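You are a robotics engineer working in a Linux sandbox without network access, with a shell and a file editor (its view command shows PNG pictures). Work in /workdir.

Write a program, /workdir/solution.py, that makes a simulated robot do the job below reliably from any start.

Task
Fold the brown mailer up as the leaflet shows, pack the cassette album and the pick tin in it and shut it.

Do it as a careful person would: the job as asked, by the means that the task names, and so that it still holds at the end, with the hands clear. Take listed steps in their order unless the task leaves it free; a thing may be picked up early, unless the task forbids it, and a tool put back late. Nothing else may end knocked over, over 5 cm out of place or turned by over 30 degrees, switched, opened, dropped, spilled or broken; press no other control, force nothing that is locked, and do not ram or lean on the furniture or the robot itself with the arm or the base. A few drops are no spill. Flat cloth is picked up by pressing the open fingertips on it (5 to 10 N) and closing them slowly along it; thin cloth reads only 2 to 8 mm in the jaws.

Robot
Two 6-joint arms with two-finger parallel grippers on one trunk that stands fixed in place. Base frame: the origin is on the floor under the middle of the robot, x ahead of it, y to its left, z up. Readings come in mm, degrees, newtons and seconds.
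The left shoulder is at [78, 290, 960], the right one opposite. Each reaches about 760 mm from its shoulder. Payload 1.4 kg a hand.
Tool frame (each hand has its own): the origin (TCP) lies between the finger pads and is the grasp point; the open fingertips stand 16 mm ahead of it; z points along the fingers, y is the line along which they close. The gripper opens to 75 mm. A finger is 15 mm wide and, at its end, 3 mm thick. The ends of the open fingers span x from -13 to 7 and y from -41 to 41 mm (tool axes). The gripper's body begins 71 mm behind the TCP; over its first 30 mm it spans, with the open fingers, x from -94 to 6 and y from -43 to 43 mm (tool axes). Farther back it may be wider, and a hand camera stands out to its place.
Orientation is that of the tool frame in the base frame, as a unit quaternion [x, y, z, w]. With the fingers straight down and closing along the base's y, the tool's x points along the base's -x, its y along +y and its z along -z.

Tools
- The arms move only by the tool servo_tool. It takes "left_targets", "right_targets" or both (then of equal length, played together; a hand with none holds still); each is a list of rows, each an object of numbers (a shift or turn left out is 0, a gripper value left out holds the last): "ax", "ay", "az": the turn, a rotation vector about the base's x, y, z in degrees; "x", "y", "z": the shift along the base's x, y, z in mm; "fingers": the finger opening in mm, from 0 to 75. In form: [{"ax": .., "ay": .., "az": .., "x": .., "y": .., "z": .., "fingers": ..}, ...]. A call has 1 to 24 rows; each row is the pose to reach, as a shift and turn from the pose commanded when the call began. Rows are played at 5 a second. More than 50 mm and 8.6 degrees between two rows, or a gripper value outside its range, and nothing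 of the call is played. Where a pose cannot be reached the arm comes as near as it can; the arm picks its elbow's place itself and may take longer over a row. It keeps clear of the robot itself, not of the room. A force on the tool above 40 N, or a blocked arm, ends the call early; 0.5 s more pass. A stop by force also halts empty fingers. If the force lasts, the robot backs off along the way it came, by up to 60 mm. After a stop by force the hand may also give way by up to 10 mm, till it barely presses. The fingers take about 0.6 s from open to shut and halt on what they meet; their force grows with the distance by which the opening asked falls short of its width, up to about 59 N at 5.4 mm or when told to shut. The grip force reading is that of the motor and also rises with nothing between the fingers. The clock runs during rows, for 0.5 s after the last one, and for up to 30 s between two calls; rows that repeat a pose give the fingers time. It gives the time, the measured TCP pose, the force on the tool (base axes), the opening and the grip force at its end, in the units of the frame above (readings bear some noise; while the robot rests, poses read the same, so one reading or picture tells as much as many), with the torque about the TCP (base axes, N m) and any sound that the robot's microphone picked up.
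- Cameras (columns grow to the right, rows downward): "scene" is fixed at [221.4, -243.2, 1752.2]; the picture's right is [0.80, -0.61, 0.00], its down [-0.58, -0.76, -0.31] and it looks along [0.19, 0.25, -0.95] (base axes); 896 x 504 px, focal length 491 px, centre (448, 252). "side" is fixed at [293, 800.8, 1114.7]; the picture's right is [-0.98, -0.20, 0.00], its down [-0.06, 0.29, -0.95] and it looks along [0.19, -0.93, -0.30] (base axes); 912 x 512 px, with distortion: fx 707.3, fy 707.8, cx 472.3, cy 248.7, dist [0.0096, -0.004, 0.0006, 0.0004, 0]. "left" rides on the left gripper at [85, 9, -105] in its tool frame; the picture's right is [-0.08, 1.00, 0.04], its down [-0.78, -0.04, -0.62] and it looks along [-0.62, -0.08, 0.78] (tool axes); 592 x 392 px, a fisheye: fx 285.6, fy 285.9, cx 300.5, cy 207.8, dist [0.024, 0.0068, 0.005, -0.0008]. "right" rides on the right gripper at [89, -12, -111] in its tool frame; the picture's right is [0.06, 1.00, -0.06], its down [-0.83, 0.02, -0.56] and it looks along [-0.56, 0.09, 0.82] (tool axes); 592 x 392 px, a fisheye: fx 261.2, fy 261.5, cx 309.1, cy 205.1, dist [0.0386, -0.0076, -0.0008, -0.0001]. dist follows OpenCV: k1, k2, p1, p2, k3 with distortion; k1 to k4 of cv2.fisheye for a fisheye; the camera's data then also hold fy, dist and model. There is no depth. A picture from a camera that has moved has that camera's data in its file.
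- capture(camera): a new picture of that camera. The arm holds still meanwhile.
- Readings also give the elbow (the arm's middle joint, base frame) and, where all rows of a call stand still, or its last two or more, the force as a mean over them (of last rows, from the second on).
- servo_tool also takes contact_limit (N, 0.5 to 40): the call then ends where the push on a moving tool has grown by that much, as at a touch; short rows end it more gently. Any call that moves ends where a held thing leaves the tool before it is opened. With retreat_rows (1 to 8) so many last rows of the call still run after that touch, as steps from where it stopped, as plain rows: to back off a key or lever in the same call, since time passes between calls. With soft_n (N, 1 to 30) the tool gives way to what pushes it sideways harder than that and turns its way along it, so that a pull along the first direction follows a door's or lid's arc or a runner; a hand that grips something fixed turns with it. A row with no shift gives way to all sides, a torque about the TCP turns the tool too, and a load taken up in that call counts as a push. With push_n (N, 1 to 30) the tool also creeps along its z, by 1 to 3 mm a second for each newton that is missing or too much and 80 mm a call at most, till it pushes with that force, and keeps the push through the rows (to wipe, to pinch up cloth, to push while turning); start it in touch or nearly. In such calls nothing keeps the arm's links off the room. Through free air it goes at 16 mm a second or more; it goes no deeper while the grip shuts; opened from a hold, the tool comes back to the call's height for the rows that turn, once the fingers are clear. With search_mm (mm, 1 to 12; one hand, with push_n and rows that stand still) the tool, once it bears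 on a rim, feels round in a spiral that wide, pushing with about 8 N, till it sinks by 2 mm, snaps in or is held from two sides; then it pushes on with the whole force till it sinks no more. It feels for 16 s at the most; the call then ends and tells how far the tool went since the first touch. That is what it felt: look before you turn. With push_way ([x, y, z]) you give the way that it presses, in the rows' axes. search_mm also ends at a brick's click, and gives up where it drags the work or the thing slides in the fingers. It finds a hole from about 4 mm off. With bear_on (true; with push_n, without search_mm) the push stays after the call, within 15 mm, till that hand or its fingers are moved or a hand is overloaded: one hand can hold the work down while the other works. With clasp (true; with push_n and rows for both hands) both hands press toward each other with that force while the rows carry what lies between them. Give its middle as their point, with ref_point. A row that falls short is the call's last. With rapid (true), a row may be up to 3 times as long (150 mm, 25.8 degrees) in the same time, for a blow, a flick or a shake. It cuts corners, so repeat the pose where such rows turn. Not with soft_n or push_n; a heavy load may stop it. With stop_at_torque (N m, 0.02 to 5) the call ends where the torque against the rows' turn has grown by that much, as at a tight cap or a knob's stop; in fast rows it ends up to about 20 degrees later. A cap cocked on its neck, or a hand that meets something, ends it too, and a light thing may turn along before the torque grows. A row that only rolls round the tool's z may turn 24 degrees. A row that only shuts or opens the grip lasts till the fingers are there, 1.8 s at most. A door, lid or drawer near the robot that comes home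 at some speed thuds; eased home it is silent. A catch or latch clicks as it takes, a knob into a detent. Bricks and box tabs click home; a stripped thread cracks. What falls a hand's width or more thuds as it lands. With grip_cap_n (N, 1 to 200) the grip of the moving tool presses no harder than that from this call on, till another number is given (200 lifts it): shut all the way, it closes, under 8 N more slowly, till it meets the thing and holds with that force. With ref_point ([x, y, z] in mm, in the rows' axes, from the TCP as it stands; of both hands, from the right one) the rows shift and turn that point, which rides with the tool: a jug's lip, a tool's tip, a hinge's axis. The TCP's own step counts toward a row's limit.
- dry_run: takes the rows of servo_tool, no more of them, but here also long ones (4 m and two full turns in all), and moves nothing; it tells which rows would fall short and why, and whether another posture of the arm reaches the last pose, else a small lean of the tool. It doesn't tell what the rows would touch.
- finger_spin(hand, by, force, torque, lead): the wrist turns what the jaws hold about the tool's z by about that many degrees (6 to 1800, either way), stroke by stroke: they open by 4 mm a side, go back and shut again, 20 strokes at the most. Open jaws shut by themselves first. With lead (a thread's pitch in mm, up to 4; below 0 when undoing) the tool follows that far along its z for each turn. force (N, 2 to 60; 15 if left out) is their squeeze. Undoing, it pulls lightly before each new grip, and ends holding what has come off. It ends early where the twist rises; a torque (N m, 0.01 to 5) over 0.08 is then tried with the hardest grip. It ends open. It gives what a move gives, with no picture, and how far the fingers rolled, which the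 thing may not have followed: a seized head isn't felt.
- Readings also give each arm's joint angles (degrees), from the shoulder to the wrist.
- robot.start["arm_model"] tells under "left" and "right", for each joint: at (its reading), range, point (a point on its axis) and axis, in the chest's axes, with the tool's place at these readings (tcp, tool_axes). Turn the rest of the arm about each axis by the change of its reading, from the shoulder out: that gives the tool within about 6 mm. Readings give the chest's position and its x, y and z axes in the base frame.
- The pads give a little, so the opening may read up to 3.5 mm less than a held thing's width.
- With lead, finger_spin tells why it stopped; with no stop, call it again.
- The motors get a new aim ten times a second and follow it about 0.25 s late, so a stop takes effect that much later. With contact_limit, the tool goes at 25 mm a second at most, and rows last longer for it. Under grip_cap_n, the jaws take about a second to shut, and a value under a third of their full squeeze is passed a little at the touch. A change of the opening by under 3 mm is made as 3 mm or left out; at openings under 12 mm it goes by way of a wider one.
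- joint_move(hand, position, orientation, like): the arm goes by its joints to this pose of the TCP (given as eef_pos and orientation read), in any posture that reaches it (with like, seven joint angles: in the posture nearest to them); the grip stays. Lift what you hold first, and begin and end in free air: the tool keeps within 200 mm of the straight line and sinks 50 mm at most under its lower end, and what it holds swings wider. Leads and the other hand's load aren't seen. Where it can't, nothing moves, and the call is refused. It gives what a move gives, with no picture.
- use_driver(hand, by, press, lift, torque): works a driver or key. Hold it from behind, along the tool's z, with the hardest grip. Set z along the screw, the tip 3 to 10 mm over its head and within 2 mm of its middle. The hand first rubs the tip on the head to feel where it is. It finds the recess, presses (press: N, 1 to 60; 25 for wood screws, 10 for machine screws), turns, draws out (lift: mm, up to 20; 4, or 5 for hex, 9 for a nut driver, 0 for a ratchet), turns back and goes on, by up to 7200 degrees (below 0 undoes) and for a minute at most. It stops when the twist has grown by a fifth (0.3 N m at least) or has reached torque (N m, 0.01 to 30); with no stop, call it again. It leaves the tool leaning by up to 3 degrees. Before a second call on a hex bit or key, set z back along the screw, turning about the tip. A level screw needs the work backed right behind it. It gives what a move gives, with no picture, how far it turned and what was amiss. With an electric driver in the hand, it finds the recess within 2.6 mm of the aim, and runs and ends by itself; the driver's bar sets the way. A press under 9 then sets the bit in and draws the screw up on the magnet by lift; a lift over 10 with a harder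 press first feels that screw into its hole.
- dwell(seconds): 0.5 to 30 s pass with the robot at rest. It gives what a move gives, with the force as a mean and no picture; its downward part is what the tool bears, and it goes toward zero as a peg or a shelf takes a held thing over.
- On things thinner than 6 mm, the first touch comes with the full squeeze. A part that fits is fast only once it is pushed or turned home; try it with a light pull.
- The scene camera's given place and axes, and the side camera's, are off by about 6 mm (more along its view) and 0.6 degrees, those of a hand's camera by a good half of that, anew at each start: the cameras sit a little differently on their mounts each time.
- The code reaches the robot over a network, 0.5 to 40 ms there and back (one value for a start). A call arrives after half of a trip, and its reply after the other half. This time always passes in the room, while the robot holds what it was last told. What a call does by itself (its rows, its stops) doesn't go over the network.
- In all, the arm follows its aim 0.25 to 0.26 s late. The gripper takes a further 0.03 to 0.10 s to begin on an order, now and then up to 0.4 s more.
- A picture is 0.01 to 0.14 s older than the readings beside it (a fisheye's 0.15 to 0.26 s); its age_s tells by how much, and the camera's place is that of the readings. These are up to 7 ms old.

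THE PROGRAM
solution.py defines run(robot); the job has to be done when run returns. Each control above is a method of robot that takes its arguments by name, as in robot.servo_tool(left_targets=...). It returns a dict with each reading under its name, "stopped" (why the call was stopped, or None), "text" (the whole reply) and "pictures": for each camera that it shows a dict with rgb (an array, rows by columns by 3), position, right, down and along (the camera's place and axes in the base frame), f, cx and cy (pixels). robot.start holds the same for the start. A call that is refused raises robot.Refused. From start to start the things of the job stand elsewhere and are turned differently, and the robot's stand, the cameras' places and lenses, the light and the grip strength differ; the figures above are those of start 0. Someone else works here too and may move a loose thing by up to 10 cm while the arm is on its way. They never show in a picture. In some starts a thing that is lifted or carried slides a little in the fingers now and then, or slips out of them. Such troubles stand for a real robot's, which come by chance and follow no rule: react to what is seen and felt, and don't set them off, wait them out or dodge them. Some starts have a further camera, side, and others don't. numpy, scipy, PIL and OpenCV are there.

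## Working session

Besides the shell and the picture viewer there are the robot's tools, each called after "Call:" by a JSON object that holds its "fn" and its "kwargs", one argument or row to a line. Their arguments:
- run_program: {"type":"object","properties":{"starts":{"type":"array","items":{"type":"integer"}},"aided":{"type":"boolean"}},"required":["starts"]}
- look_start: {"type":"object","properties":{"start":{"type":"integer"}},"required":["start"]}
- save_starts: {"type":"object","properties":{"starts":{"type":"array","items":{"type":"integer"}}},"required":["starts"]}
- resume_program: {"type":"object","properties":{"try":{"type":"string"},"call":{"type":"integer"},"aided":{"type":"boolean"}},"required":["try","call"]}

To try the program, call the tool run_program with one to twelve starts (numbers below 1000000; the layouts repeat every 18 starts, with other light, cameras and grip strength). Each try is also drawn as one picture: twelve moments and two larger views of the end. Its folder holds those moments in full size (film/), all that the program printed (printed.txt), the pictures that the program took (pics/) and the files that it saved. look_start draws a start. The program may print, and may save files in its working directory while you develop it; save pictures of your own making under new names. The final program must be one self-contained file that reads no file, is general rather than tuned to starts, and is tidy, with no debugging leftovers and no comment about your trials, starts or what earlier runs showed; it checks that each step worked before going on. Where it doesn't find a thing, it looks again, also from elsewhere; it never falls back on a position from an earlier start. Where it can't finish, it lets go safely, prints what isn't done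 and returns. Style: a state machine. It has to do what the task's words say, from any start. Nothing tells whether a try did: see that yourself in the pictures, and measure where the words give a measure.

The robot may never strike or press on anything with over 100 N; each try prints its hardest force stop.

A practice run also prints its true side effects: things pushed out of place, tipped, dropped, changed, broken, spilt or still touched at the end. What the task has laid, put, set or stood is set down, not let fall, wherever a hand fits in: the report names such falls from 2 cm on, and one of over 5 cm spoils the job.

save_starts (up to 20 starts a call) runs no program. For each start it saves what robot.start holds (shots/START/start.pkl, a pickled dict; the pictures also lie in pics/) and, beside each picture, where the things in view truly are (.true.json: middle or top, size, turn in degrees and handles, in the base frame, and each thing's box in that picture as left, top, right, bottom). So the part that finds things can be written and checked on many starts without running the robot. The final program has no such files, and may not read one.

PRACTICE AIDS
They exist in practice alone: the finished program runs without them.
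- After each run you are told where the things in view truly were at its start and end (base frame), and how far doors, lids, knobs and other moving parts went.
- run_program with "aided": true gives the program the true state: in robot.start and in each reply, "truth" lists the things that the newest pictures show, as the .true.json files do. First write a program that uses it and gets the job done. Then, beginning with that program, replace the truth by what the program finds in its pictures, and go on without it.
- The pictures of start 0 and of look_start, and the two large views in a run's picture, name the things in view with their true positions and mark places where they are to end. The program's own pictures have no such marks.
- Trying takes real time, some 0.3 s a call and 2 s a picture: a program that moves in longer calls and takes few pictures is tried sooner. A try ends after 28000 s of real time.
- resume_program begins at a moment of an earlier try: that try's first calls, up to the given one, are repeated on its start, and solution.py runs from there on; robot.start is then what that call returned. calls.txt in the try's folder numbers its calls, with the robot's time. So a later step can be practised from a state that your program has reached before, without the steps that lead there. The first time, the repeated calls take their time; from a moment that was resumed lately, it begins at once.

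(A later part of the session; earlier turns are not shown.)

```bash
cd /workdir && wc -l src/*.py && grep -n "    def " src/e_job.py && cat src/f_machine.py
```

```text
  165 src/a_geometry.py
  174 src/b_model.py
  408 src/c_vision.py
  187 src/d_motion.py
  772 src/e_job.py
  132 src/f_machine.py
 1838 total
17:    def __init__(self, robot):
30:    def take(self, camera):
33:    def view_of(self, camera, picture):
44:    def check(self, folds, slide=4):
71:    def here(self, hand):
74:    def on(self, name, point, angles, axes=np.eye(3)):
83:    def against(self, name, edge, angles, axes, opening, depth=15, force=0):
94:    def leaning(self, hand, path, least=0):
100:    def obstacles(self):
103:    def travel(self, hand, way, height, load=0):
119:    def lookout(self, hand, number):
123:    def step_aside(self, hand):
128:    def pinch(self, hand, part):
134:    def release(self, hand):
140:    def pin(self, hand, way, height=40, force=(0, 0, -PIN_FORCE)):
147:    def unpin(self, hand, height=30):
151:    def hook(self, hand, hinge, out, length, axes, push=7, opening=40, top=60):
157:        def at(radius, rise, push=0, down=0):
175:    def survey(self):
189:    def calibrate(self):
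202:    def missing(self):
205:    def in_tray(self, blocks):
209:    def tray_floor(self):
212:    def find_things(self):
231:    def hook_wing(self):
244:    def take_wing(self):
249:        def grip(lean, wall, wing=42, opening=0):
253:        def approach(lean):
262:    def lift_lid(self):
280:    def drag(self, hand, way, folds):
292:    def in_place(self, slack=1):
295:    def behind(self, wall, clear=5):
303:    def fold_back(self):
315:    def hold_front(self, hand):
322:        def grip(wall, depth=28, opening=0):
333:    def front_grip(self, wall, v, inward, tilt=0, lean=None, depth=24, opening=0):
340:    def raise_front(self):
345:        def on_lid(tilt):
348:        def grip(wall, *rest):
364:    def fold_front(self):
368:        def before(wall, force=0):
372:        def sweep(walls, forces, hold_rows=0):
386:    def fold_front_ear(self, hand):
391:        def at(ear):
401:    def fold_back_ear(self, hand):
406:        def at(ear):
417:    def hold_ear(self, hand, ear=72):
422:        def grip(wall, ear, height=0.4 * h, opening=0):
433:    def hook_side(self, hand):
439:    def side_angles(self, hand):
442:    def raise_side(self, hand):
447:        def grip(outer, inner, force=0, opening=0, depth=22):
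451:        def under(angles, *rest):
464:    def astride_side(self, bend, opening=None):
474:    def roll_side(self, hand):
483:    def tuck_side(self, hand):
489:    def seat_tabs(self, hand):
493:        def clamp(height):
506:    def check_side(self, hand):
514:    def seat_side(self, hand):
526:    def lock_side(self, hand):
538:    def let_go(self, hand, opening=32, back=55):
545:    def grasp(self, hand, block):
559:    def confirm(self, hand, name, block, yaw_reach):
566:    def feel_load(self, hand):
573:    def straddle(self, hand, way):
581:    def pick_up(self, name):
602:    def in_the_way(self, name):
607:    def set_aside(self, name, hand):
617:    def set_down(self, hand, way, room, back):
622:    def pack(self, name, hand):
635:    def tip_in(self, hand, foot):
639:        def at(slope, lean, past, opening):
652:    def fold_wing(self, hand):
658:        def at(wing, room=0, force=0, lid=3, clear=2):
679:    def bend_tuck(self, hand):
685:        def grip(lid, tuck, opening=0):
701:    def on_lid(self, lid, lean, opening, force=4):
706:    def astride_tuck(self, lid, tuck=133, force=0, room=0):
716:    def squeeze_tuck(self, hand):
731:    def lower_lid(self, hand, start, end):
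739:    def shut_lid(self, hand):
759:    def press_lid(self, hand):
763:    def press_home(self, hand):

    # ------------------------------------------------------------ the state machine

    def next_state(self):
        """The first step whose result is not there, by what was last seen, and what it is to be done to."""
        if self.failures:
            return State.RECOVER, ()
        if self.work_place is None:
            return State.SURVEY, ()
        if self.missing():
            return State.FIND_THINGS, ()
        for hand, name in self.held.items():
            if name in THINGS:
                return State.PACK if len(self.locked) == 2 else State.SET_ASIDE, (name, hand)
        for name in THINGS:
            if name in self.things and (len(self.locked) == 2 or self.in_the_way(name) and self.tries[State.PICK_UP, (name,)] < 4):
                return State.PICK_UP, (name,)
        return self.next_for_lid() if len(self.locked) == 2 else self.next_for_tray()

    def next_for_tray(self):
        fold = self.belief
        if fold["front"] < 33:
            if fold["back"] < 15 and fold["right wing"] < 15:
                return State.HOOK_WING, ()
            if fold["back"] < 15 or not self.in_place(1.2):
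                return State.LIFT_LID, ()
            return State.FOLD_BACK if fold["back"] < 60 else State.RAISE_FRONT, ()
        if fold["front"] < 72:
            return State.FOLD_FRONT, ()
        for hand in HANDS:
            for ear, state in (("back", State.FOLD_BACK_EAR), ("front", State.FOLD_FRONT_EAR)):
                if fold[f"{hand} {ear} ear"] < 60 and fold[hand + " outer"] < 25:
                    return state, (hand,)
        hand = "left" if self.locked else "right"
        outer, rim, inner = self.side_angles(hand)
        if outer < 30:
            return State.HOOK_SIDE if 2 * outer + rim + inner < 10 else State.RAISE_SIDE, (hand,)
        return State.SEAT_SIDE if outer > 80 and rim + inner > 150 else State.LOCK_SIDE, (hand,)

    def next_for_lid(self):
        fold = self.belief
        for hand in HANDS[::-1]:
            if fold["lid"] < UPRIGHT and (fold[hand + " wing"] < 70 or hand + " wing" not in self.creased):
                return State.FOLD_WING, (hand,)
        if fold["lid"] < 60:
            return State.SHUT_LID if fold["tuck"] > 33 and "tuck" in self.creased else State.BEND_TUCK, ("left",)
        if not self.covered or fold["back"] + fold["lid"] < (175 if self.tries[State.PRESS_LID, ("left",)] else 179):
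            return State.PRESS_LID, ("left",)
        return State.DONE, ()

    def recover(self):
        """After a step that failed: frees the hands of the mailer, and looks at all of it afresh."""
        for hand in HANDS:
            if self.held[hand] in THINGS and self.arms.grip(hand, 0, 20) > self.load_width - 9:
                self.arms.move({hand: [self.here(hand).back(30)]}, 15, hold=3)
            else:
                self.let_go(hand, np.clip(self.arms.gap(hand) + 12, 32 * bool(self.held[hand]), WIDE), 45)
        for hand in HANDS:
            if not self.held[hand] and self.failures == 1:
                self.step_aside(hand)
            elif not self.held[hand]:
                self.travel(hand, self.lookout(hand, self.failures + 1), 130)
        if self.work_place is not None:
            self.check({name: (self.belief[name], 4) for name in FOLDS}, 10)

    def put_back(self, hand):
        if self.held[hand] in THINGS:
            way = self.grasp(hand, self.load)[0]
            way.opening = 0
            self.travel(hand, way.shifted(z=15), 125, self.load[5])
            self.set_down(hand, way, 30, 60)

    def withdraw(self, hand):
        if self.held[hand] not in THINGS:
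            self.release(hand)
            self.travel(hand, self.lookout(hand, 0), 130)

    def attempt(self, purpose, step, *arguments):
        try:
            step(*arguments)
        except Failed as failure:
            print(f"While trying to {purpose.format(*arguments)}: {failure}")
            return False
        return True

    def run(self):
        state, arguments = self.next_state()
        while state is not State.DONE and self.tries[state, arguments] < TRIES.get(state, 5) and self.failures < 5:
            self.tries[state, arguments] += 1
            worked = self.attempt(state.value, getattr(self, state.name.lower()), *arguments)
            self.failures = 0 if worked else self.failures + 1
            state, arguments = self.next_state()
        for hand in HANDS:
            self.attempt("put back what the {} hand holds", self.put_back, hand)
            self.attempt("withdraw the {} hand", self.withdraw, hand)
        if state is State.DONE:
            print("The mailer is folded, packed and shut.")
        else:
            left = ["fold the tray"] * (len(self.locked) < 2) + [f"pack the {name}" for name in THINGS if name not in self.packed]
            print(f"Could not {state.value.format(*arguments)}. Not done: {', '.join(left + ['shut the mailer'])}.")


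class State(Enum):
    SURVEY = "find the mailer"
    FIND_THINGS = "find the cassette and the tin"
    PICK_UP = "pick up the {}"
    SET_ASIDE = "move the {} out of the way"
    HOOK_WING = "get a wing of the lid off the table"
    LIFT_LID = "lift the lid"
    FOLD_BACK = "fold up the back wall"
    RAISE_FRONT = "get the front wall off the table"
    FOLD_FRONT = "fold up the front wall"
    FOLD_BACK_EAR = "fold in the {} back ear"
    FOLD_FRONT_EAR = "fold in the {} front ear"
    HOOK_SIDE = "get the {} side flap off the table"
    RAISE_SIDE = "fold up the {} side wall"
    LOCK_SIDE = "roll the {} side wall into its slots"
    SEAT_SIDE = "press the {} side wall's tabs home"
    PACK = "pack the {}"
    FOLD_WING = "fold in the lid's {} wing"
    BEND_TUCK = "fold the tuck flap"
    SHUT_LID = "shut the lid"
    PRESS_LID = "press the lid home"
    RECOVER = "get clear of the mailer and look at it"
    DONE = "done"


TRIES = {State.HOOK_WING: 10, State.HOOK_SIDE: 8, State.PICK_UP: 10, State.FIND_THINGS: 10, State.RECOVER: 30}


def run(robot):
    Job(robot).run()
```

```bash
cd /workdir && cat src/d_motion.py && cat src/b_model.py
```

```text
# ---------------------------------------------------------------- moving

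TIP = np.array([2.0, 0, 15.5])      # between the fingertips, in the tool's axes
NARROW, WIDE = 3, 75                # finger openings
ROW_KEYS = ("x", "y", "z", "ax", "ay", "az", "fingers")


def pointing(ahead=0, inward=0, roll=0):
    """Axes of the left tool. It points down, leaning ahead (u) and inward (-v) by these angles. At roll 0 the
    fingers close along v with the camera in front; at roll 90 they close along u with the camera outside."""
    return rot("y", -ahead) @ rot("x", -inward) @ rot("z", -roll) @ np.diag([-1.0, 1, -1])


class Way:
    """A waypoint in the mailer's axes, written for the left hand; the right hand takes its mirror image.
    `finger` (-1, 1) puts that fingertip, not the middle, at the point; `force` is what the hand presses with."""

    def __init__(self, point, axes, opening=NARROW, finger=0, force=(0, 0, 0)):
        self.axes, self.opening, self.force = axes, opening, np.array(force, float)
        self.contact = TIP + [0, finger * opening / 2, 0]
        self.tip = np.array(point, float) + axes @ (TIP - self.contact)

    def shifted(self, u=0, v=0, z=0):
        return Way(self.tip + [u, v, z], self.axes, self.opening)

    def back(self, distance):
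        return self.shifted(*(-distance * self.axes[:, 2]))

    def pressing(self, u=0, v=0, z=0):
        return Way(self.tip, self.axes, self.opening, force=(u, v, z))


def route_length(ways):
    return np.linalg.norm(np.diff([way.tip for way in ways], axis=0), axis=1).sum()


def mirror(hand):
    return np.diag([1.0, SIDE[hand], 1])


class Arms:
    """Plays waypoints on the arms, making up for their errors, their softness and their friction."""

    def __init__(self, robot, belief):
        self.robot, self.belief, self.readings = robot, belief, robot.start
        self.sent, self.aim, self.bend, self.lead, self.opening = {}, {}, {}, {}, {}
        self.halted, self.clicks = False, 0
        self.held = dict.fromkeys(HANDS)        # what each hand holds
        for hand in HANDS:
            self.start_afresh(hand)

    def start_afresh(self, hand):
        self.sent[hand] = self.aim[hand] = self.joints(hand)
        self.bend[hand] = self.lead[hand] = np.zeros(6)
        self.opening[hand] = float(np.clip(self.gap(hand), 0, WIDE))

    def command(self, hand):
        return self.aim[hand] + self.lead[hand] + self.bend[hand]

    def joints(self, hand):
        axes = Rotation.from_quat(self.readings[hand + "_orientation"]).as_matrix()
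        return inverse(SIDE[hand], np.array(self.readings[hand + "_eef_pos"]), axes)[0]

    def mailer_axes(self, hand):
        x, y, yaw = self.belief["place"]
        return np.array([x, y, self.belief["table"]]), rot("z", yaw) @ mirror(hand)

    def from_room(self, hand, point, axes):
        origin, mailer = self.mailer_axes(hand)
        return (point - origin) @ mailer, mailer.T @ axes @ mirror(hand)

    def tip(self, hand):
        """Where the fingertips and the tool's axes are, in the mailer's axes."""
        tcp, axes = true_pose(hand, self.joints(hand), self.belief.values)
        return self.from_room(hand, tcp + axes @ TIP, axes)

    def gap(self, hand):
        return self.readings[hand + "_finger_gap"]

    def force(self, hand):
        force = self.readings.get(hand + "_mean force", self.readings[hand + "_wrist_force"])
        return np.array(force) @ self.mailer_axes(hand)[1]

    def solve(self, hand, way):
        origin, mailer = self.mailer_axes(hand)
        tcp = origin + mailer @ (way.tip - way.axes @ TIP)
        return readings_for(hand, tcp, mailer @ way.axes @ mirror(hand), self.belief.values)

    def margin(self, hand, ways):
        return min(self.solve(hand, way)[1] for way in ways)

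    def balls(self, hand, way):
        return hand_balls(hand, self.solve(hand, way)[0], way.opening, self.belief.values)

    def crowding(self, hand, ways, obstacles, load):
        """How badly a route comes near these points, the other hand and the ends of the arm's reach."""
        side, other, values, total = SIDE[hand], OTHER[hand], self.belief.values, 0
        middles, sizes = hand_balls(other, self.joints(other), self.opening[other], values)
        obstacles, sizes = np.vstack([middles, obstacles]), np.pad(sizes + 10, (0, len(obstacles)))
        postures = [self.solve(hand, way)[0] for way in ways]
        for start, end, first, last in zip(ways, ways[1:], postures, postures[1:]):
            length = np.linalg.norm(end.tip - start.tip) + np.abs(last - first).max()
            count = int(length / 20) + 1
            for share in (np.arange(count) + 0.5) / count:
                q, margin = between(side, first, last, share)
                balls = hand_balls(hand, q, start.opening + share * (end.opening - start.opening), values, load)
                room = min(room_between(*balls, obstacles, sizes) - 20, 10 * (margin - 3), beam_clearance(side, q))
                total += length / count * (1 + min(room, 0) ** 2 / 10)
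        return total

    def stretch(self, hand, way):
        """The straight stretch from the present aim to a waypoint: its length, its turn, and a function along it."""
        side, first, last = SIDE[hand], self.aim[hand], self.solve(hand, way)[0]
        torques = levers(side, last, mirror(hand) @ way.contact) @ self.mailer_axes(hand)[1] @ way.force
        bends = self.bend[hand], np.degrees(torques / STIFFNESS)
        openings = self.opening[hand], way.opening
        poses = [forward(side, first + share * (last - first))[:2] for share in np.linspace(0, 1, 5)]
        swing = 4 * max(np.linalg.norm(turn_vector(a[1].T @ b[1])) for a, b in zip(poses, poses[1:]))

        def advance(share):
            q = between(side, first, last, share)[0]
            self.lead[hand] = np.clip(self.lead[hand] + 2 * (q - self.aim[hand]), -FRICTION_LAG, FRICTION_LAG)
            self.aim[hand], self.bend[hand] = q, bends[0] + share * (bends[1] - bends[0])
            self.opening[hand] = openings[0] + share * (openings[1] - openings[0])
            return self.command(hand), self.opening[hand]

        length = max(np.linalg.norm(poses[-1][0] - poses[0][0]), 3 * np.abs(bends[1] - bends[0]).max(),
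                     abs(openings[1] - openings[0]) / 2)
        return length, swing + np.linalg.norm(bends[1] - bends[0]), advance

    def move(self, paths, step=35, hold=0):
        """Goes through each hand's waypoints, by `step` mm a row at most, then stands for `hold` rows."""
        rows = {hand: [] for hand in paths}
        for i in range(max(map(len, paths.values()))):
            stretches = {hand: self.stretch(hand, path[min(i, len(path) - 1)]) for hand, path in paths.items()}
            count = int(max(max(length / step, swing / 6.5) for length, swing, _ in stretches.values())) + 1
            for hand, (_, _, advance) in stretches.items():
                rows[hand] += [advance((k + 1) / count) for k in range(count)]
        rows = {hand: row + row[-1:] * hold for hand, row in rows.items()}
        while any(rows.values()):
            lead_in = (1 / 3, 2 / 3) if self.halted else ()
            rows = {hand: [(self.sent[hand] + share * (row[0][0] - self.sent[hand]), row[0][1]) for share in lead_in] + row
                    for hand, row in rows.items()}
            played = max(self.play({hand: row[:24] for hand, row in rows.items()}), len(lead_in) + 1)
            rows = {hand: row[played + self.halted:] if len(row) > played + hold * self.halted else [] for hand, row in rows.items()}

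    def settle(self, hand):
        """Takes the pose of the free, resting arm for the one that it was sent to, so that the next move makes up the rest."""
        self.aim[hand] = self.joints(hand)
        self.sent[hand] = self.aim[hand] + self.lead[hand]

    def grip(self, hand, opening, force=200):
        self.opening[hand] = opening
        self.play({hand: [(self.command(hand), opening)] * 3}, grip_cap_n=force)
        return self.gap(hand)

    def play(self, rows, **options):
        """Plays rows of joint angles and openings in one call. Gives how many of them were played."""
        targets, count, before = {}, len(next(iter(rows.values()))), dict(self.sent)
        for hand in HANDS:
            start, start_axes = forward(SIDE[hand], self.sent[hand])[:2]
            for q, opening in rows.get(hand, [(self.command(hand), 0)] * count * self.halted):
                tcp, axes = forward(SIDE[hand], q)[:2]
                numbers = [*(tcp - start), *turn_vector(axes @ start_axes.T)] + [min(max(opening, 0), WIDE)] * (hand in rows)
                targets.setdefault(hand + "_targets", []).append(dict(zip(ROW_KEYS, map(float, numbers))))
                self.sent[hand] = q
        try:
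            self.readings = self.robot.servo_tool(**targets, **options)
        except self.robot.Refused as refusal:
            self.sent = before
            raise Failed(f"a move was refused: {refusal}")
        stop, short = self.readings["stopped"], re.search(r"out of reach.*?row (\d+)", self.readings["text"])
        self.halted = bool(stop or short)
        self.clicks += (self.readings.get("heard") or "").count("click")
        if stop:
            self.sent = {hand: self.joints(hand) for hand in HANDS}
            if "left the tool" in stop and not any(self.held[hand] in THINGS for hand in rows):
                return int(re.search(r"row (\d+)", stop + " row 24")[1])
            for hand in rows:
                self.start_afresh(hand)
            raise Failed(f"a move was stopped: {stop}")
        if short:
            self.sent.update({hand: self.joints(hand) + self.lead[hand] + self.bend[hand] for hand in rows})
            return int(short[1])
        return count


# ---------------------------------------------------------------- the mailer
# Its own axes: u from the front wall toward the lid, v to the left, z up from the table.

CARD = 3.0
RIM = 6.6
CUT, SLOT, BEND, CREASE, UNSEEN = range(5)      # kinds of line; a bend is a folded crease seen from outside


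class Panel:
    """A panel of the flat blank. Its outline begins and ends on its crease."""

    def __init__(self, parent, outline, bare=()):
        self.parent = parent
        self.outline = np.array(outline, float)
        self.bare = bare
        along = unit(self.outline[-1] - self.outline[0])
        away = self.outline.mean(0) - self.outline[0]
        self.out = np.append(unit(away - along * (away @ along)), 0)
        self.axis = np.cross(self.out, UP)
        self.pivot = np.append((self.outline[0] + self.outline[-1]) / 2, CARD / 2)


def cut_blank(size):
    """The panels of a blank with this half length, half width and wall height."""
    a, b, h = size
    ear, top, wing = a - 3.3, b + h - 1, a - 11
    ear_end, lid_end, rim, end = ear + 0.92 * b, top + 2 * b - 5, a + h + RIM, a + 2 * h + 2.5
    flap = 0.83 * h
    tuck = [(lid_end, wing - 2), (lid_end + 0.6 * flap, wing - 2), (lid_end + 0.88 * flap, wing - 7.5),
            (lid_end + flap, wing - 20)]
    panels = {
        "base": Panel(None, [(-b, a), (b, a), (b, -a), (-b, -a)], (0, 1, 2)),
        "front": Panel("base", [(-b, ear), (-top, ear), (-top, 12), (-top, -12), (-top, -ear), (-b, -ear)], (0, 2, 4)),
        "back": Panel("base", [(b, ear), (top, ear), (top, -ear), (b, -ear)], (0, 1, 2)),
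        "lid": Panel("back", [(top, wing), (lid_end, wing), (lid_end, -wing), (top, -wing)], (0, 1, 2)),
        "tuck": Panel("lid", tuck + [(u, -v) for u, v in tuck[::-1]]),
    }
    ear_shape = np.array([(b + 3, ear), (b + 3, ear_end - 4), (b + 7, ear_end), (b + 0.68 * h, ear_end),
                          (top - 3.5, ear + 0.55 * b), (top - 2, ear)])
    wing_shape = np.array([(top + 3, wing), (top + 0.1 * h, wing + 0.26 * flap), (top + 0.25 * h, wing + 0.54 * flap),
                           (top + 0.49 * h, wing + 0.79 * flap), (top + 0.83 * h, wing + flap),
                           (lid_end - 0.45 * h, wing + flap), (lid_end - 0.14 * h, wing)])
    outer_shape = np.array([(-b - 1.5, a), (-b - 1.5, a + h), (b + 1.5, a + h), (b + 1.5, a)])
    rim_shape = np.array([(2.5 - b, a + h), (2.5 - b, rim), (b - 2.5, rim), (b - 2.5, a + h)])
    inner_shape = np.array([(2.5 - b, rim), (5 - b, end), (12 - 0.52 * b, end), (0.52 * b - 12, end),
                            (b - 5, end), (b - 2.5, rim)])
    for hand, s in SIDE.items():
        panels[hand + " front ear"] = Panel("front", ear_shape * [-1, s])
        panels[hand + " back ear"] = Panel("back", ear_shape * [1, s])
        panels[hand + " wing"] = Panel("lid", wing_shape * [1, s])
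        panels[hand + " outer"] = Panel("base", outer_shape * [1, s], (1,))
        panels[hand + " rim"] = Panel(hand + " outer", rim_shape * [1, s], (0, 1, 2))
        panels[hand + " inner"] = Panel(hand + " rim", inner_shape * [1, s], (1, 3))
    return panels


USUAL_SIZE = np.array([96.0, 59.0, 57.5])
USUAL_BLANK = cut_blank(USUAL_SIZE)
FOLDS = list(USUAL_BLANK)[1:]

# The creases that move together, and the angles that they pass through as the mailer is folded.
COURSES = {("back",): [0, 95], ("front",): [0, 100], ("lid",): [-42, 92], ("tuck",): [-8, 100]}
for side in HANDS:
    COURSES[side + " outer", side + " rim", side + " inner"] = [
        (0, 0, 0), (2, 45, 2), (46, 42, 0), (52, 57, 58), (62, 70, 85), (90, 80, 99)]
    COURSES.update({(f"{side} {name}",): [-10, 100] for name in ("back ear", "front ear", "wing")})


def place_panels(values):
    """The panels, and for each the turn and shift that take it from the flat blank into the room."""
    panels = cut_blank(values["size"])
    places = {"base": (rot("z", values["place"][2]), np.append(values["place"][:2], values["table"]))}
    for name in FOLDS:
        panel = panels[name]
        axes, origin = places[panel.parent]
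        folded = axes @ turn(panel.axis * values[name])
        places[name] = (folded, origin + (axes - folded) @ panel.pivot)
    return panels, places


def mailer_lines(values):
    """Points along the mailer's lines: place, outward way, face normal, kind and panel."""
    panels, places = place_panels(values)
    a, b, _ = values["size"]
    points, outward, normals, kinds, owners = [], [], [], [], []
    for number, (name, panel) in enumerate(panels.items()):
        corners, usual = panel.outline, USUAL_BLANK[name].outline
        lines = [(corners[i], corners[i + 1], CUT, np.hypot(*(usual[i] - usual[i + 1])) // 7)
                 for i in range(len(corners) - 1) if i not in panel.bare]
        if panel.parent:
            lines += [(corners[-1], corners[0], kind, np.hypot(*(usual[0] - usual[-1])) // 10) for kind in (CREASE, BEND)]
        else:
            lines += [(np.array([u - 9, v]), np.array([u + 9, v]), SLOT, 4)
                      for u in (-0.52 * b, 0.52 * b) for v in (RIM - a, a - RIM)]
        axes, origin = places[name]
        for start, end, kind, count in lines:
            count = int(count)
            way = end - start
            out = np.array([way[1], -way[0]]) / np.hypot(*way)
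            out *= np.sign(out @ (start - corners.mean(0)))
            flat = start + np.outer((np.arange(count) + 0.5) / max(count, 1), way)
            ways = axes @ turn(-panel.axis * values[name] / 2) if kind == BEND else axes
            points.append(origin + flat @ axes[:, :2].T + (axes - ways * (kind == BEND))[:, 2] * CARD / 2)
            outward += [axes[:, :2] @ out] * count
            normals += [axes[:, 2]] * count
            kinds += [UNSEEN if kind == BEND and values[name] < 35 else kind] * count
            owners += [number] * count
    return np.vstack(points), np.array(outward), np.array(normals), np.array(kinds), np.array(owners)


def hidden_by_mailer(values, eye, points):
    """Which points have a panel between them and the eye."""
    panels, places = place_panels(values)
    hidden = np.zeros(len(points), bool)
    for name, panel in panels.items():
        axes, origin = places[name]
        start, way = (points - origin) @ axes, unit(eye - points) @ axes
        depth = CARD / 2 - start[:, 2]
        distance = depth / (way[:, 2] + 1e-9)
        hit = (start + way * distance[:, None])[:, None, :2] - panel.outline
        sides = unit(np.roll(panel.outline, -1, 0) - panel.outline)
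        inside = hit[..., 0] * sides[:, 1] - hit[..., 1] * sides[:, 0]
        hidden |= (distance > 0) & (np.abs(depth) > 1) & ((inside.min(1) > -1) | (inside.max(1) < 1))
    return hidden


# ---------------------------------------------------------------- the things to pack
# Each is a block: x, y, the height that it rests on, its turn, its roll about its length (0 or 90), and its three sizes.

THINGS = {"cassette": (110.0, 17, 70), "tin": (60.0, 40, 16)}      # usual length, width and height
ORANGE, TEAL, DARK, COOL = range(4)


def block_frame(block):
    """A block's middle, and its three half axes as rows."""
    axes = Rotation.from_euler("ZX", block[..., 3:5], degrees=True).as_matrix()
    halves = np.swapaxes(axes, -1, -2) * block[..., 5:, None] / 2
    return block[..., None, :3] + UP * np.abs(halves).sum(-2, keepdims=True), halves


def block_extent(block):
    """Length, width and height as it lies."""
    return block[[5, 7, 6] if block[4] else [5, 6, 7]]


def stands(block):
    return block_extent(block)[2] > block_extent(block)[1]


def block_edges(name):
    """Points along the edges, in half axes: place, the way along the edge, and the normals of its two faces."""
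    rows = []
    for k, length in enumerate(THINGS[name]):
        along, one, other = np.roll(np.eye(3), -k, 0)
        rows += [(share * along + s * one + t * other, along, s * one, t * other)
                 for share in np.linspace(-0.7, 0.7, int(length / 20) + 2) for s in (-1, 1) for t in (-1, 1)]
    return np.swapaxes(rows, 0, 1)


def block_points(name, block):
    middle, halves = block_frame(block)
    return middle + block_edges(name)[0] @ halves


def block_spots(name):
    """Spots on the faces, in half axes: place, normal and colour. The cassette is orange, with waves below
    that look dark while it stands."""
    spots = [(np.roll([s, i, j], k), np.roll([s, 0, 0], k))
             for k in range(3) for s in (-1, 1) for i in (-0.75, -0.45, 0.3, 0.75) for j in (-0.7, 0, 0.7)]
    points, normals = np.swapaxes(spots, 0, 1)
    waves = (normals[:, 1] != 0) & (points[:, 2] < 0)
    return points, normals, TEAL if name == "tin" else np.where(waves, DARK, ORANGE)
```

```bash
cd /workdir && sed -n 1,175p src/e_job.py; echo ...; sed -n 535,545p src/e_job.py; echo ...; sed -n 650,772p src/e_job.py
```

```text
# ---------------------------------------------------------------- the job

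PIN_FORCE = 16
UPRIGHT = 22        # up to this angle, the lid leaves room for a hand at the front wall
CAMERAS = (*HANDS, "scene")
LOOKOUTS = (((280, 420, 930), 0), ((330, 190, 920), 20), ((340, 400, 900), 20))     # of the left hand: place and lean
LOCKED = {"outer": 89.6, "rim": 80, "inner": 99, "back ear": 89.5, "front ear": 89.5}


def both(name, angle, spread):
    return {f"{hand} {name}": (angle, spread) for hand in HANDS}


class Job:
    def __init__(self, robot):
        self.robot, self.belief = robot, Belief()
        self.arms = Arms(robot, self.belief)
        self.held = self.arms.held
        self.work_place = None                  # where the mailer is folded
        self.things = {}                        # the blocks of the things whose place on the table is known
        self.load, self.load_width = None, 0    # the block of the thing last picked up, and its width in the fingers
        self.locked, self.packed, self.creased = set(), set(), set()        # side walls, things, and flaps of the lid
        self.covered = False                    # whether the tray's top was last seen to be plain card
        self.tries, self.failures = Counter(), 0        # how often each step was begun, and how many failed in a row

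    # ------------------------------------------------------------ looking

    def take(self, camera):
        return self.view_of(camera, self.robot.capture(camera=camera)["pictures"][camera])

    def view_of(self, camera, picture):
        arms, values = self.arms, self.belief.values
        if camera in HANDS:
            view = View(camera, picture, arms.joints(camera), self.held[camera])
            view.hide_hand(values, arms.gap(camera))
        else:
            view = View(camera, picture)
            for hand in HANDS:
                view.hide_balls(values, *hand_balls(hand, arms.joints(hand), arms.gap(hand), values))
        return view

    def check(self, folds, slide=4):
        """Looks at the mailer after a step that should have left these folds at these angles, give or take."""
        fixed = {f"{hand} {name}": (angle, 0) for hand in self.locked for name, angle in LOCKED.items()}
        if self.locked:
            fixed.update(dict.fromkeys(("front", "back"), (89.5, 0.7) if len(self.locked) == 2 else (87, 2)))
        self.belief.doubt("place", [slide, slide, slide / 2])
        known = self.belief.copy()
        for name in FOLDS:
            if name in fixed or name in folds:
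                self.belief.set(name, *{**folds, **fixed}[name])
            else:
                self.belief.doubt(name, 2 if abs(self.belief[name]) > 5 else 0.5)
        views, before = [self.take(camera) for camera in CAMERAS], self.belief.copy()
        loose = [names for names in COURSES if names[0] not in fixed]
        fit = self.belief.track(views, [names for names in loose if names[0] in folds])
        if fit < 25:
            for trial in (before.found_anew(views[-1])[0], before):
                other = trial.track(views, loose)
                if other > max(fit + 8, 25):
                    self.belief.values, self.belief.cov, fit = trial.values, trial.cov, other
        if fit < -20:
            self.belief.values, self.belief.cov = known.values, known.cov
            raise Failed("the mailer is not to be made out")
        return fit

    # ------------------------------------------------------------ small moves

    def here(self, hand):
        return Way(*self.arms.tip(hand), self.arms.opening[hand])

    def on(self, name, point, angles, axes=np.eye(3)):
        """A point of the flat blank and axes that ride on its panel, with the creases folded by these angles."""
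        panels, point = cut_blank(self.belief["size"]), np.array(point, float)
        for angle in angles[::-1]:
            panel = panels[name]
            fold = turn(panel.axis * angle)
            point, axes, name = panel.pivot + fold @ (point - panel.pivot), fold @ axes, panel.parent
        return point, axes

    def against(self, name, edge, angles, axes, opening, depth=15, force=0):
        """One finger's inner face against a panel's outer side, reaching `depth` past this point of its edge."""
        point, panel_axes = self.on(name, (*edge, 0), angles)
        normal, inward = -panel_axes[:, 2], -panel_axes @ USUAL_BLANK[name].out
        finger = np.sign(axes[:, 1] @ (normal - UP))
        if axes[:, 2] @ normal > 0:
            along = np.cross(normal, inward)
            inward = unit(axes[:, 2] - along * (axes[:, 2] @ along))
        point = point + depth * inward + 1.5 * normal
        return Way([*point[:2], max(point[2], 6)], axes, opening, finger, -force * normal)

    def leaning(self, hand, path, least=0):
        """The path, as a function of the tool's lean ahead, at the least lean that keeps it within reach."""
        leans = np.arange(least, least + 41, 4)
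        margins = [min(self.arms.margin(hand, path(lean)), 5) for lean in leans]
        return path(leans[np.argmax(margins)])

    def obstacles(self):
        return np.vstack([mailer_lines(self.belief.values)[0], *(block_points(*thing) for thing in self.things.items())])

    def travel(self, hand, way, height, load=0):
        """Up, across at this height at least, and down to the waypoint, by the route that keeps best clear."""
        start, obstacles, routes = self.here(hand), self.obstacles(), []
        for level in (height, height + 50, height + 100):
            first, last = (end.shifted(z=max(level - end.tip[2], 0)) for end in (start, way))
            routes.append([start, first, last, way])
            for corner in ((-50, 60), (-50, 130), (-40, 200), (0, 250), (90, 240)):
                routes += [[start, first, Way((*corner, level), end.axes, end.opening), last, way] for end in (start, way)]
        best, least = None, np.inf
        for route in sorted(routes, key=route_length):
            crowding = self.arms.crowding(hand, route, obstacles, load) if route_length(route) + 100 < least else np.inf
            if crowding < least:
                best, least = route, crowding
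        self.arms.move({hand: best[1:]}, hold=3)
        self.arms.settle(hand)

    def lookout(self, hand, number):
        point, lean = LOOKOUTS[number % len(LOOKOUTS)]
        return Way(*self.arms.from_room(hand, mirror(hand) @ point, pointing(lean)), WIDE)

    def step_aside(self, hand):
        way = Way((0, 200, 110), pointing(10, 30, 30), 60)
        if np.linalg.norm(self.here(hand).tip - way.tip) > 25:
            self.travel(hand, way, 90)

    def pinch(self, hand, part):
        """Shuts the fingers on a panel."""
        self.held[hand] = part
        if not 0.8 < self.arms.grip(hand, 0) < 8:
            raise Failed(f"the {hand} hand missed the {part}")

    def release(self, hand):
        """Lets go of what the hand holds of the mailer, and takes the hand out of the way."""
        if self.held[hand]:
            self.let_go(hand, 32, 70 if self.held[hand] == "ear" else 55)
        self.step_aside(hand)

    def pin(self, hand, way, height=40, force=(0, 0, -PIN_FORCE)):
        """Presses the card onto the table with both fingertips."""
        self.travel(hand, way.shifted(z=12), height)
        self.arms.move({hand: [way, way.pressing(*force)]}, 6, hold=3)
        if self.arms.force(hand)[2] < PIN_FORCE / 3:
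            raise Failed(f"the {hand} hand doesn't bear on the card")

    def unpin(self, hand, height=30):
        way = self.here(hand)
        self.arms.move({hand: [way, way.shifted(z=6), way.shifted(z=height)]}, 20)

    def hook(self, hand, hinge, out, length, axes, push=7, opening=40, top=60):
        """Walks a fingertip outward over a flat panel till it steps down onto the table, presses on the panel's edge
        and eases it up so far that it stays clear of the table."""
        hinge, out = np.array([*hinge, 0.0]), np.array([*out, 0.0])
        finger, axes = np.sign(axes[:, 1] @ out), turn(7 * np.cross(UP, out)) @ axes

        def at(radius, rise, push=0, down=0):
            return Way(hinge + radius * (out * cos(rise) + UP * sin(rise)), axes, opening, finger, -push * out - down * UP)

        self.travel(hand, at(length - 10, 0).shifted(z=16), 60)
        self.check({})
        heights = []
        for radius in length + np.arange(-11, 10, 2.5):
            self.arms.move({hand: [at(radius - 1, 0).shifted(z=8), at(radius, 0).shifted(z=8), at(radius, 0, 0, 3)]}, 4, hold=1)
            heights.append(self.arms.tip(hand)[0][2])
            if max(heights) - heights[-1] > 1.4:
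                break
        hinge += (self.arms.tip(hand)[0] - at(length + 1.5, 0).tip) * np.abs(out + UP) - 0.5 * UP
        self.arms.move({hand: [at(length, 0, 0, 4), at(length, 0, 4, 6), at(length, 0, push, 6), at(length, 0, push, 3), at(length, 0, push)]}, 3, hold=2)
        self.arms.move({hand: [at(length, rise, push + (4.5 - push) * rise / top) for rise in np.linspace(10, top, 6)]}, 3, hold=5)
        self.arms.move({hand: [at(length, top).shifted(*(30 * out))]}, 8, hold=5)

    # ------------------------------------------------------------ states

    def survey(self):
...
        self.seat_tabs(hand)
        self.check_side(hand)

    def let_go(self, hand, opening=32, back=55):
        """Opens the fingers and draws them back along their length."""
        self.arms.move({hand: [self.here(hand)]})
        self.arms.grip(hand, opening)
        self.held[hand] = None
        self.arms.move({hand: [self.here(hand).back(back)]}, 20, hold=5)

    def grasp(self, hand, block):
...
        self.arms.move({hand: [self.here(hand).back(70)]}, 20, hold=5)

    def fold_wing(self, hand):
        """One finger sweeps the wing round, at first by its edge; the other comes to bear on the lid from behind."""
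        self.hold_front(OTHER[hand])
        a, b, h = self.belief["size"]
        start = min(self.belief["lid"], 0)

        def at(wing, room=0, force=0, lid=3, clear=2):
            spot, lid = (b + 1.85 * h, a + 0.83 * h - 28, -clear), start + lid
            point, panel = self.on("left wing", spot, (90, lid, wing))
            axes, back = pointing(6, 58, 90), self.on("lid", (spot[0], 0, 0), (90, lid))[0]
            opening = np.clip((back - point) @ axes[:, 1] + room, 13, WIDE)
            return Way(point, rot("z", np.interp(wing, (0, 30, 60, 100), (0, 28, 28, 0))) @ axes, opening, -1, force * panel[:, 2])

        first = at(0, lid=0, clear=18)
        if self.belief[hand + " wing"] < 55:
            self.travel(hand, first.shifted(v=36, z=15), 120)
            self.arms.move({hand: [first, at(15, lid=5), at(35, 0, 1, 8), at(55, 10, 2, 5), at(75, 30, 2), at(95, 30, 3)]}, 10, hold=2)
        else:
            self.travel(hand, at(45, 30).back(60), 120)
            self.arms.move({hand: [at(45, 30), at(75, 30, 2), at(95, 30, 3)]}, 10, hold=2)
        self.arms.move({hand: [at(115, 20, 3), at(135, 0, 2), at(150), at(162)]}, 6, hold=5)
        free = at(100, 20).shifted(v=18)
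        self.arms.move({hand: [at(135, 2).shifted(2, 3), at(105, 10).shifted(2, 3), free]}, 6)
        self.arms.move({hand: [free.back(55), free.back(55).shifted(u=-50, v=15)]}, 15, hold=5)
        self.creased.add(hand + " wing")
        self.check({hand + " wing": (86, 4), "lid": (start / 2 + 2, 4)})

    def bend_tuck(self, hand):
        """Takes the tuck flap from above and breaks its crease."""
        if self.belief["lid"] < UPRIGHT:
            self.hold_front(OTHER[hand])
        a, b, h = self.belief["size"]

        def grip(lid, tuck, opening=0):
            point = self.on("tuck", (3 * b + 1.83 * h - 32, a - 48, CARD / 2), (90, lid, tuck))[0]
            return Way(point, pointing(max(lid + tuck, 10), 36, 90), opening)

        start, tuck = self.belief["lid"], self.belief["tuck"]
        self.travel(hand, grip(start, tuck, 50).back(40), 200)
        self.arms.move({hand: [grip(start, tuck, 50), grip(max(start, 7), max(tuck, 3), 24)]}, 10, hold=2)
        self.pinch(hand, "tuck flap")
        upright = [grip(lid, 30 - lid / 2) for lid in np.arange(4, max(start, 5), 15)[::-1]]
        last = self.leaning(hand, lambda give: [grip(-15 - give / 4, 99)])
        self.arms.move({hand: [*upright, grip(-3, 55), grip(-9, 75), *last]}, 8, hold=5)
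        self.arms.move({hand: [grip(-8, 75), grip(0, 55), grip(0, 52, 40), grip(0, 52, 40).back(50)]}, 12, hold=5)
        self.held[hand] = None
        self.creased.add("tuck")
        self.check({"tuck": (49, 3), "lid": (start / 4, 4)})

    def on_lid(self, lid, lean, opening, force=4):
        """The rear fingertip on the lid, near the tuck flap."""
        a, b, h = self.belief["size"]
        return Way(self.on("lid", (3 * b + h - 41, 0, 0), (91, lid))[0], pointing(lean, 36, 90), opening, 1, (0, 0, -force))

    def astride_tuck(self, lid, tuck=133, force=0, room=0):
        """The front fingertip on the tuck flap and the rear one on the lid."""
        a, b, h = self.belief["size"]
        crease, reach = 3 * b + h - 6, min(0.83 * h - 13, 35)
        front = self.on("tuck", (crease + reach + (133 - tuck) / 40, 0, 0), (91, lid, tuck))[0]
        back = self.on("lid", (crease - reach, 0, 0), (91, lid))[0]
        lean = max(lid + tuck / 2 - 90, 38 - tuck / 2, -14)
        axes = pointing(lean, np.interp(lean, (-14, -4), (44, 36)), 90)
        return Way(front, axes, min((back - front) @ axes[:, 1] + room, WIDE), -1, force * unit([b, 0, h] - front))

    def squeeze_tuck(self, hand):
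        """Pushes the tuck flap down and squeezes it toward the lid between two fingertips. Gives the lid's angle then."""
        astride, start = self.astride_tuck, self.belief["lid"]
        tuck = min(self.belief["tuck"], 50 if self.tries[State.SHUT_LID, (hand,)] == 1 else 70)
        first, lid, push = astride(start, tuck, 0, 28), min(start + 8, 42), 4 if tuck < 65 else 2
        self.travel(hand, first.shifted(10, 0, 14), first.tip[2] + 45)
        pushed = astride(lid + 4, 115, push, 14)
        self.arms.move({hand: [first, astride(lid, tuck + 15, 1, 28), astride(lid + 2, 100, push, 20), pushed]}, 5, hold=2)
        lag = np.clip(self.here(hand).tip - pushed.tip, -10, 10)
        last = [astride(lid + 6, 127, push, 5), astride(lid + 8, force=push - 1)]
        self.arms.move({hand: [way.shifted(*-lag).pressing(*way.force) for way in last]}, 4, hold=2)
        if np.linalg.norm(self.here(hand).tip - last[1].tip) > 13 or self.arms.force(hand)[2] > 16:
            raise Failed("the fingers didn't get astride the tuck flap")
        return lid + 8

    def lower_lid(self, hand, start, end):
        """Lowers the lid with its squeezed tuck flap. If it sticks, a wing has landed on a side wall."""
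        ways = [self.astride_tuck(angle).pressing(z=-3) for angle in np.linspace(start, end, 5)]
        self.arms.move({hand: ways}, 6, hold=2)
        if self.here(hand).tip[2] > ways[-1].tip[2] + 12:
            self.creased -= {"left wing", "right wing"}
            raise Failed("the lid doesn't go down")

    def shut_lid(self, hand):
        """Leads the tuck flap into the tray. While the lid is upright, the other hand keeps the tray from sliding."""
        helper, upright = OTHER[hand], self.belief["lid"] < UPRIGHT
        if upright and not self.in_place():
            self.hold_front(helper)
        self.release(helper)
        self.check({})
        stop = Way((-self.belief["size"][1] - 10, 15, 20), pointing(22, 40, 90))
        if upright:
            self.travel(helper, stop.shifted(u=-16), 85)
            self.arms.move({helper: [stop]}, 6)
        lid = self.squeeze_tuck(hand)
        if upright:
            self.lower_lid(hand, lid, 36)
            self.arms.move({helper: [stop.shifted(-12, 10), stop.shifted(-12, 140, 40)]}, 20)
            self.step_aside(helper)
        self.lower_lid(hand, max(lid, 36), 73)
        self.arms.move({hand: [self.on_lid(75, 24, 36), self.on_lid(76, 4, 50), self.on_lid(80, 0, 66)]}, 4, hold=2)
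        self.press_home(hand)

    def press_lid(self, hand):
        self.travel(hand, self.on_lid(self.belief["lid"] - 12, 0, 66, 0), 130)
        self.press_home(hand)

    def press_home(self, hand):
        self.arms.move({hand: [self.on_lid(84, 2, 66), self.on_lid(91, 5, 66), self.on_lid(91, 5, 66, 8)]}, 4, hold=10)
        self.arms.move({hand: [self.on_lid(91, 5, 66, 0), self.on_lid(91, 5, 66).shifted(z=8)]}, 2)
        self.unpin(hand, 60)
        self.step_aside(hand)
        self.robot.dwell(seconds=3)
        self.check({"lid": (90, 4), "tuck": (89, 3)}, 6)
        self.covered = sum(top_contrast(self.belief.values, self.take(camera)) for camera in HANDS) < 1.1
        if not self.covered:
            self.check({"lid": (45, 12), "tuck": (40, 30)}, 6)
```

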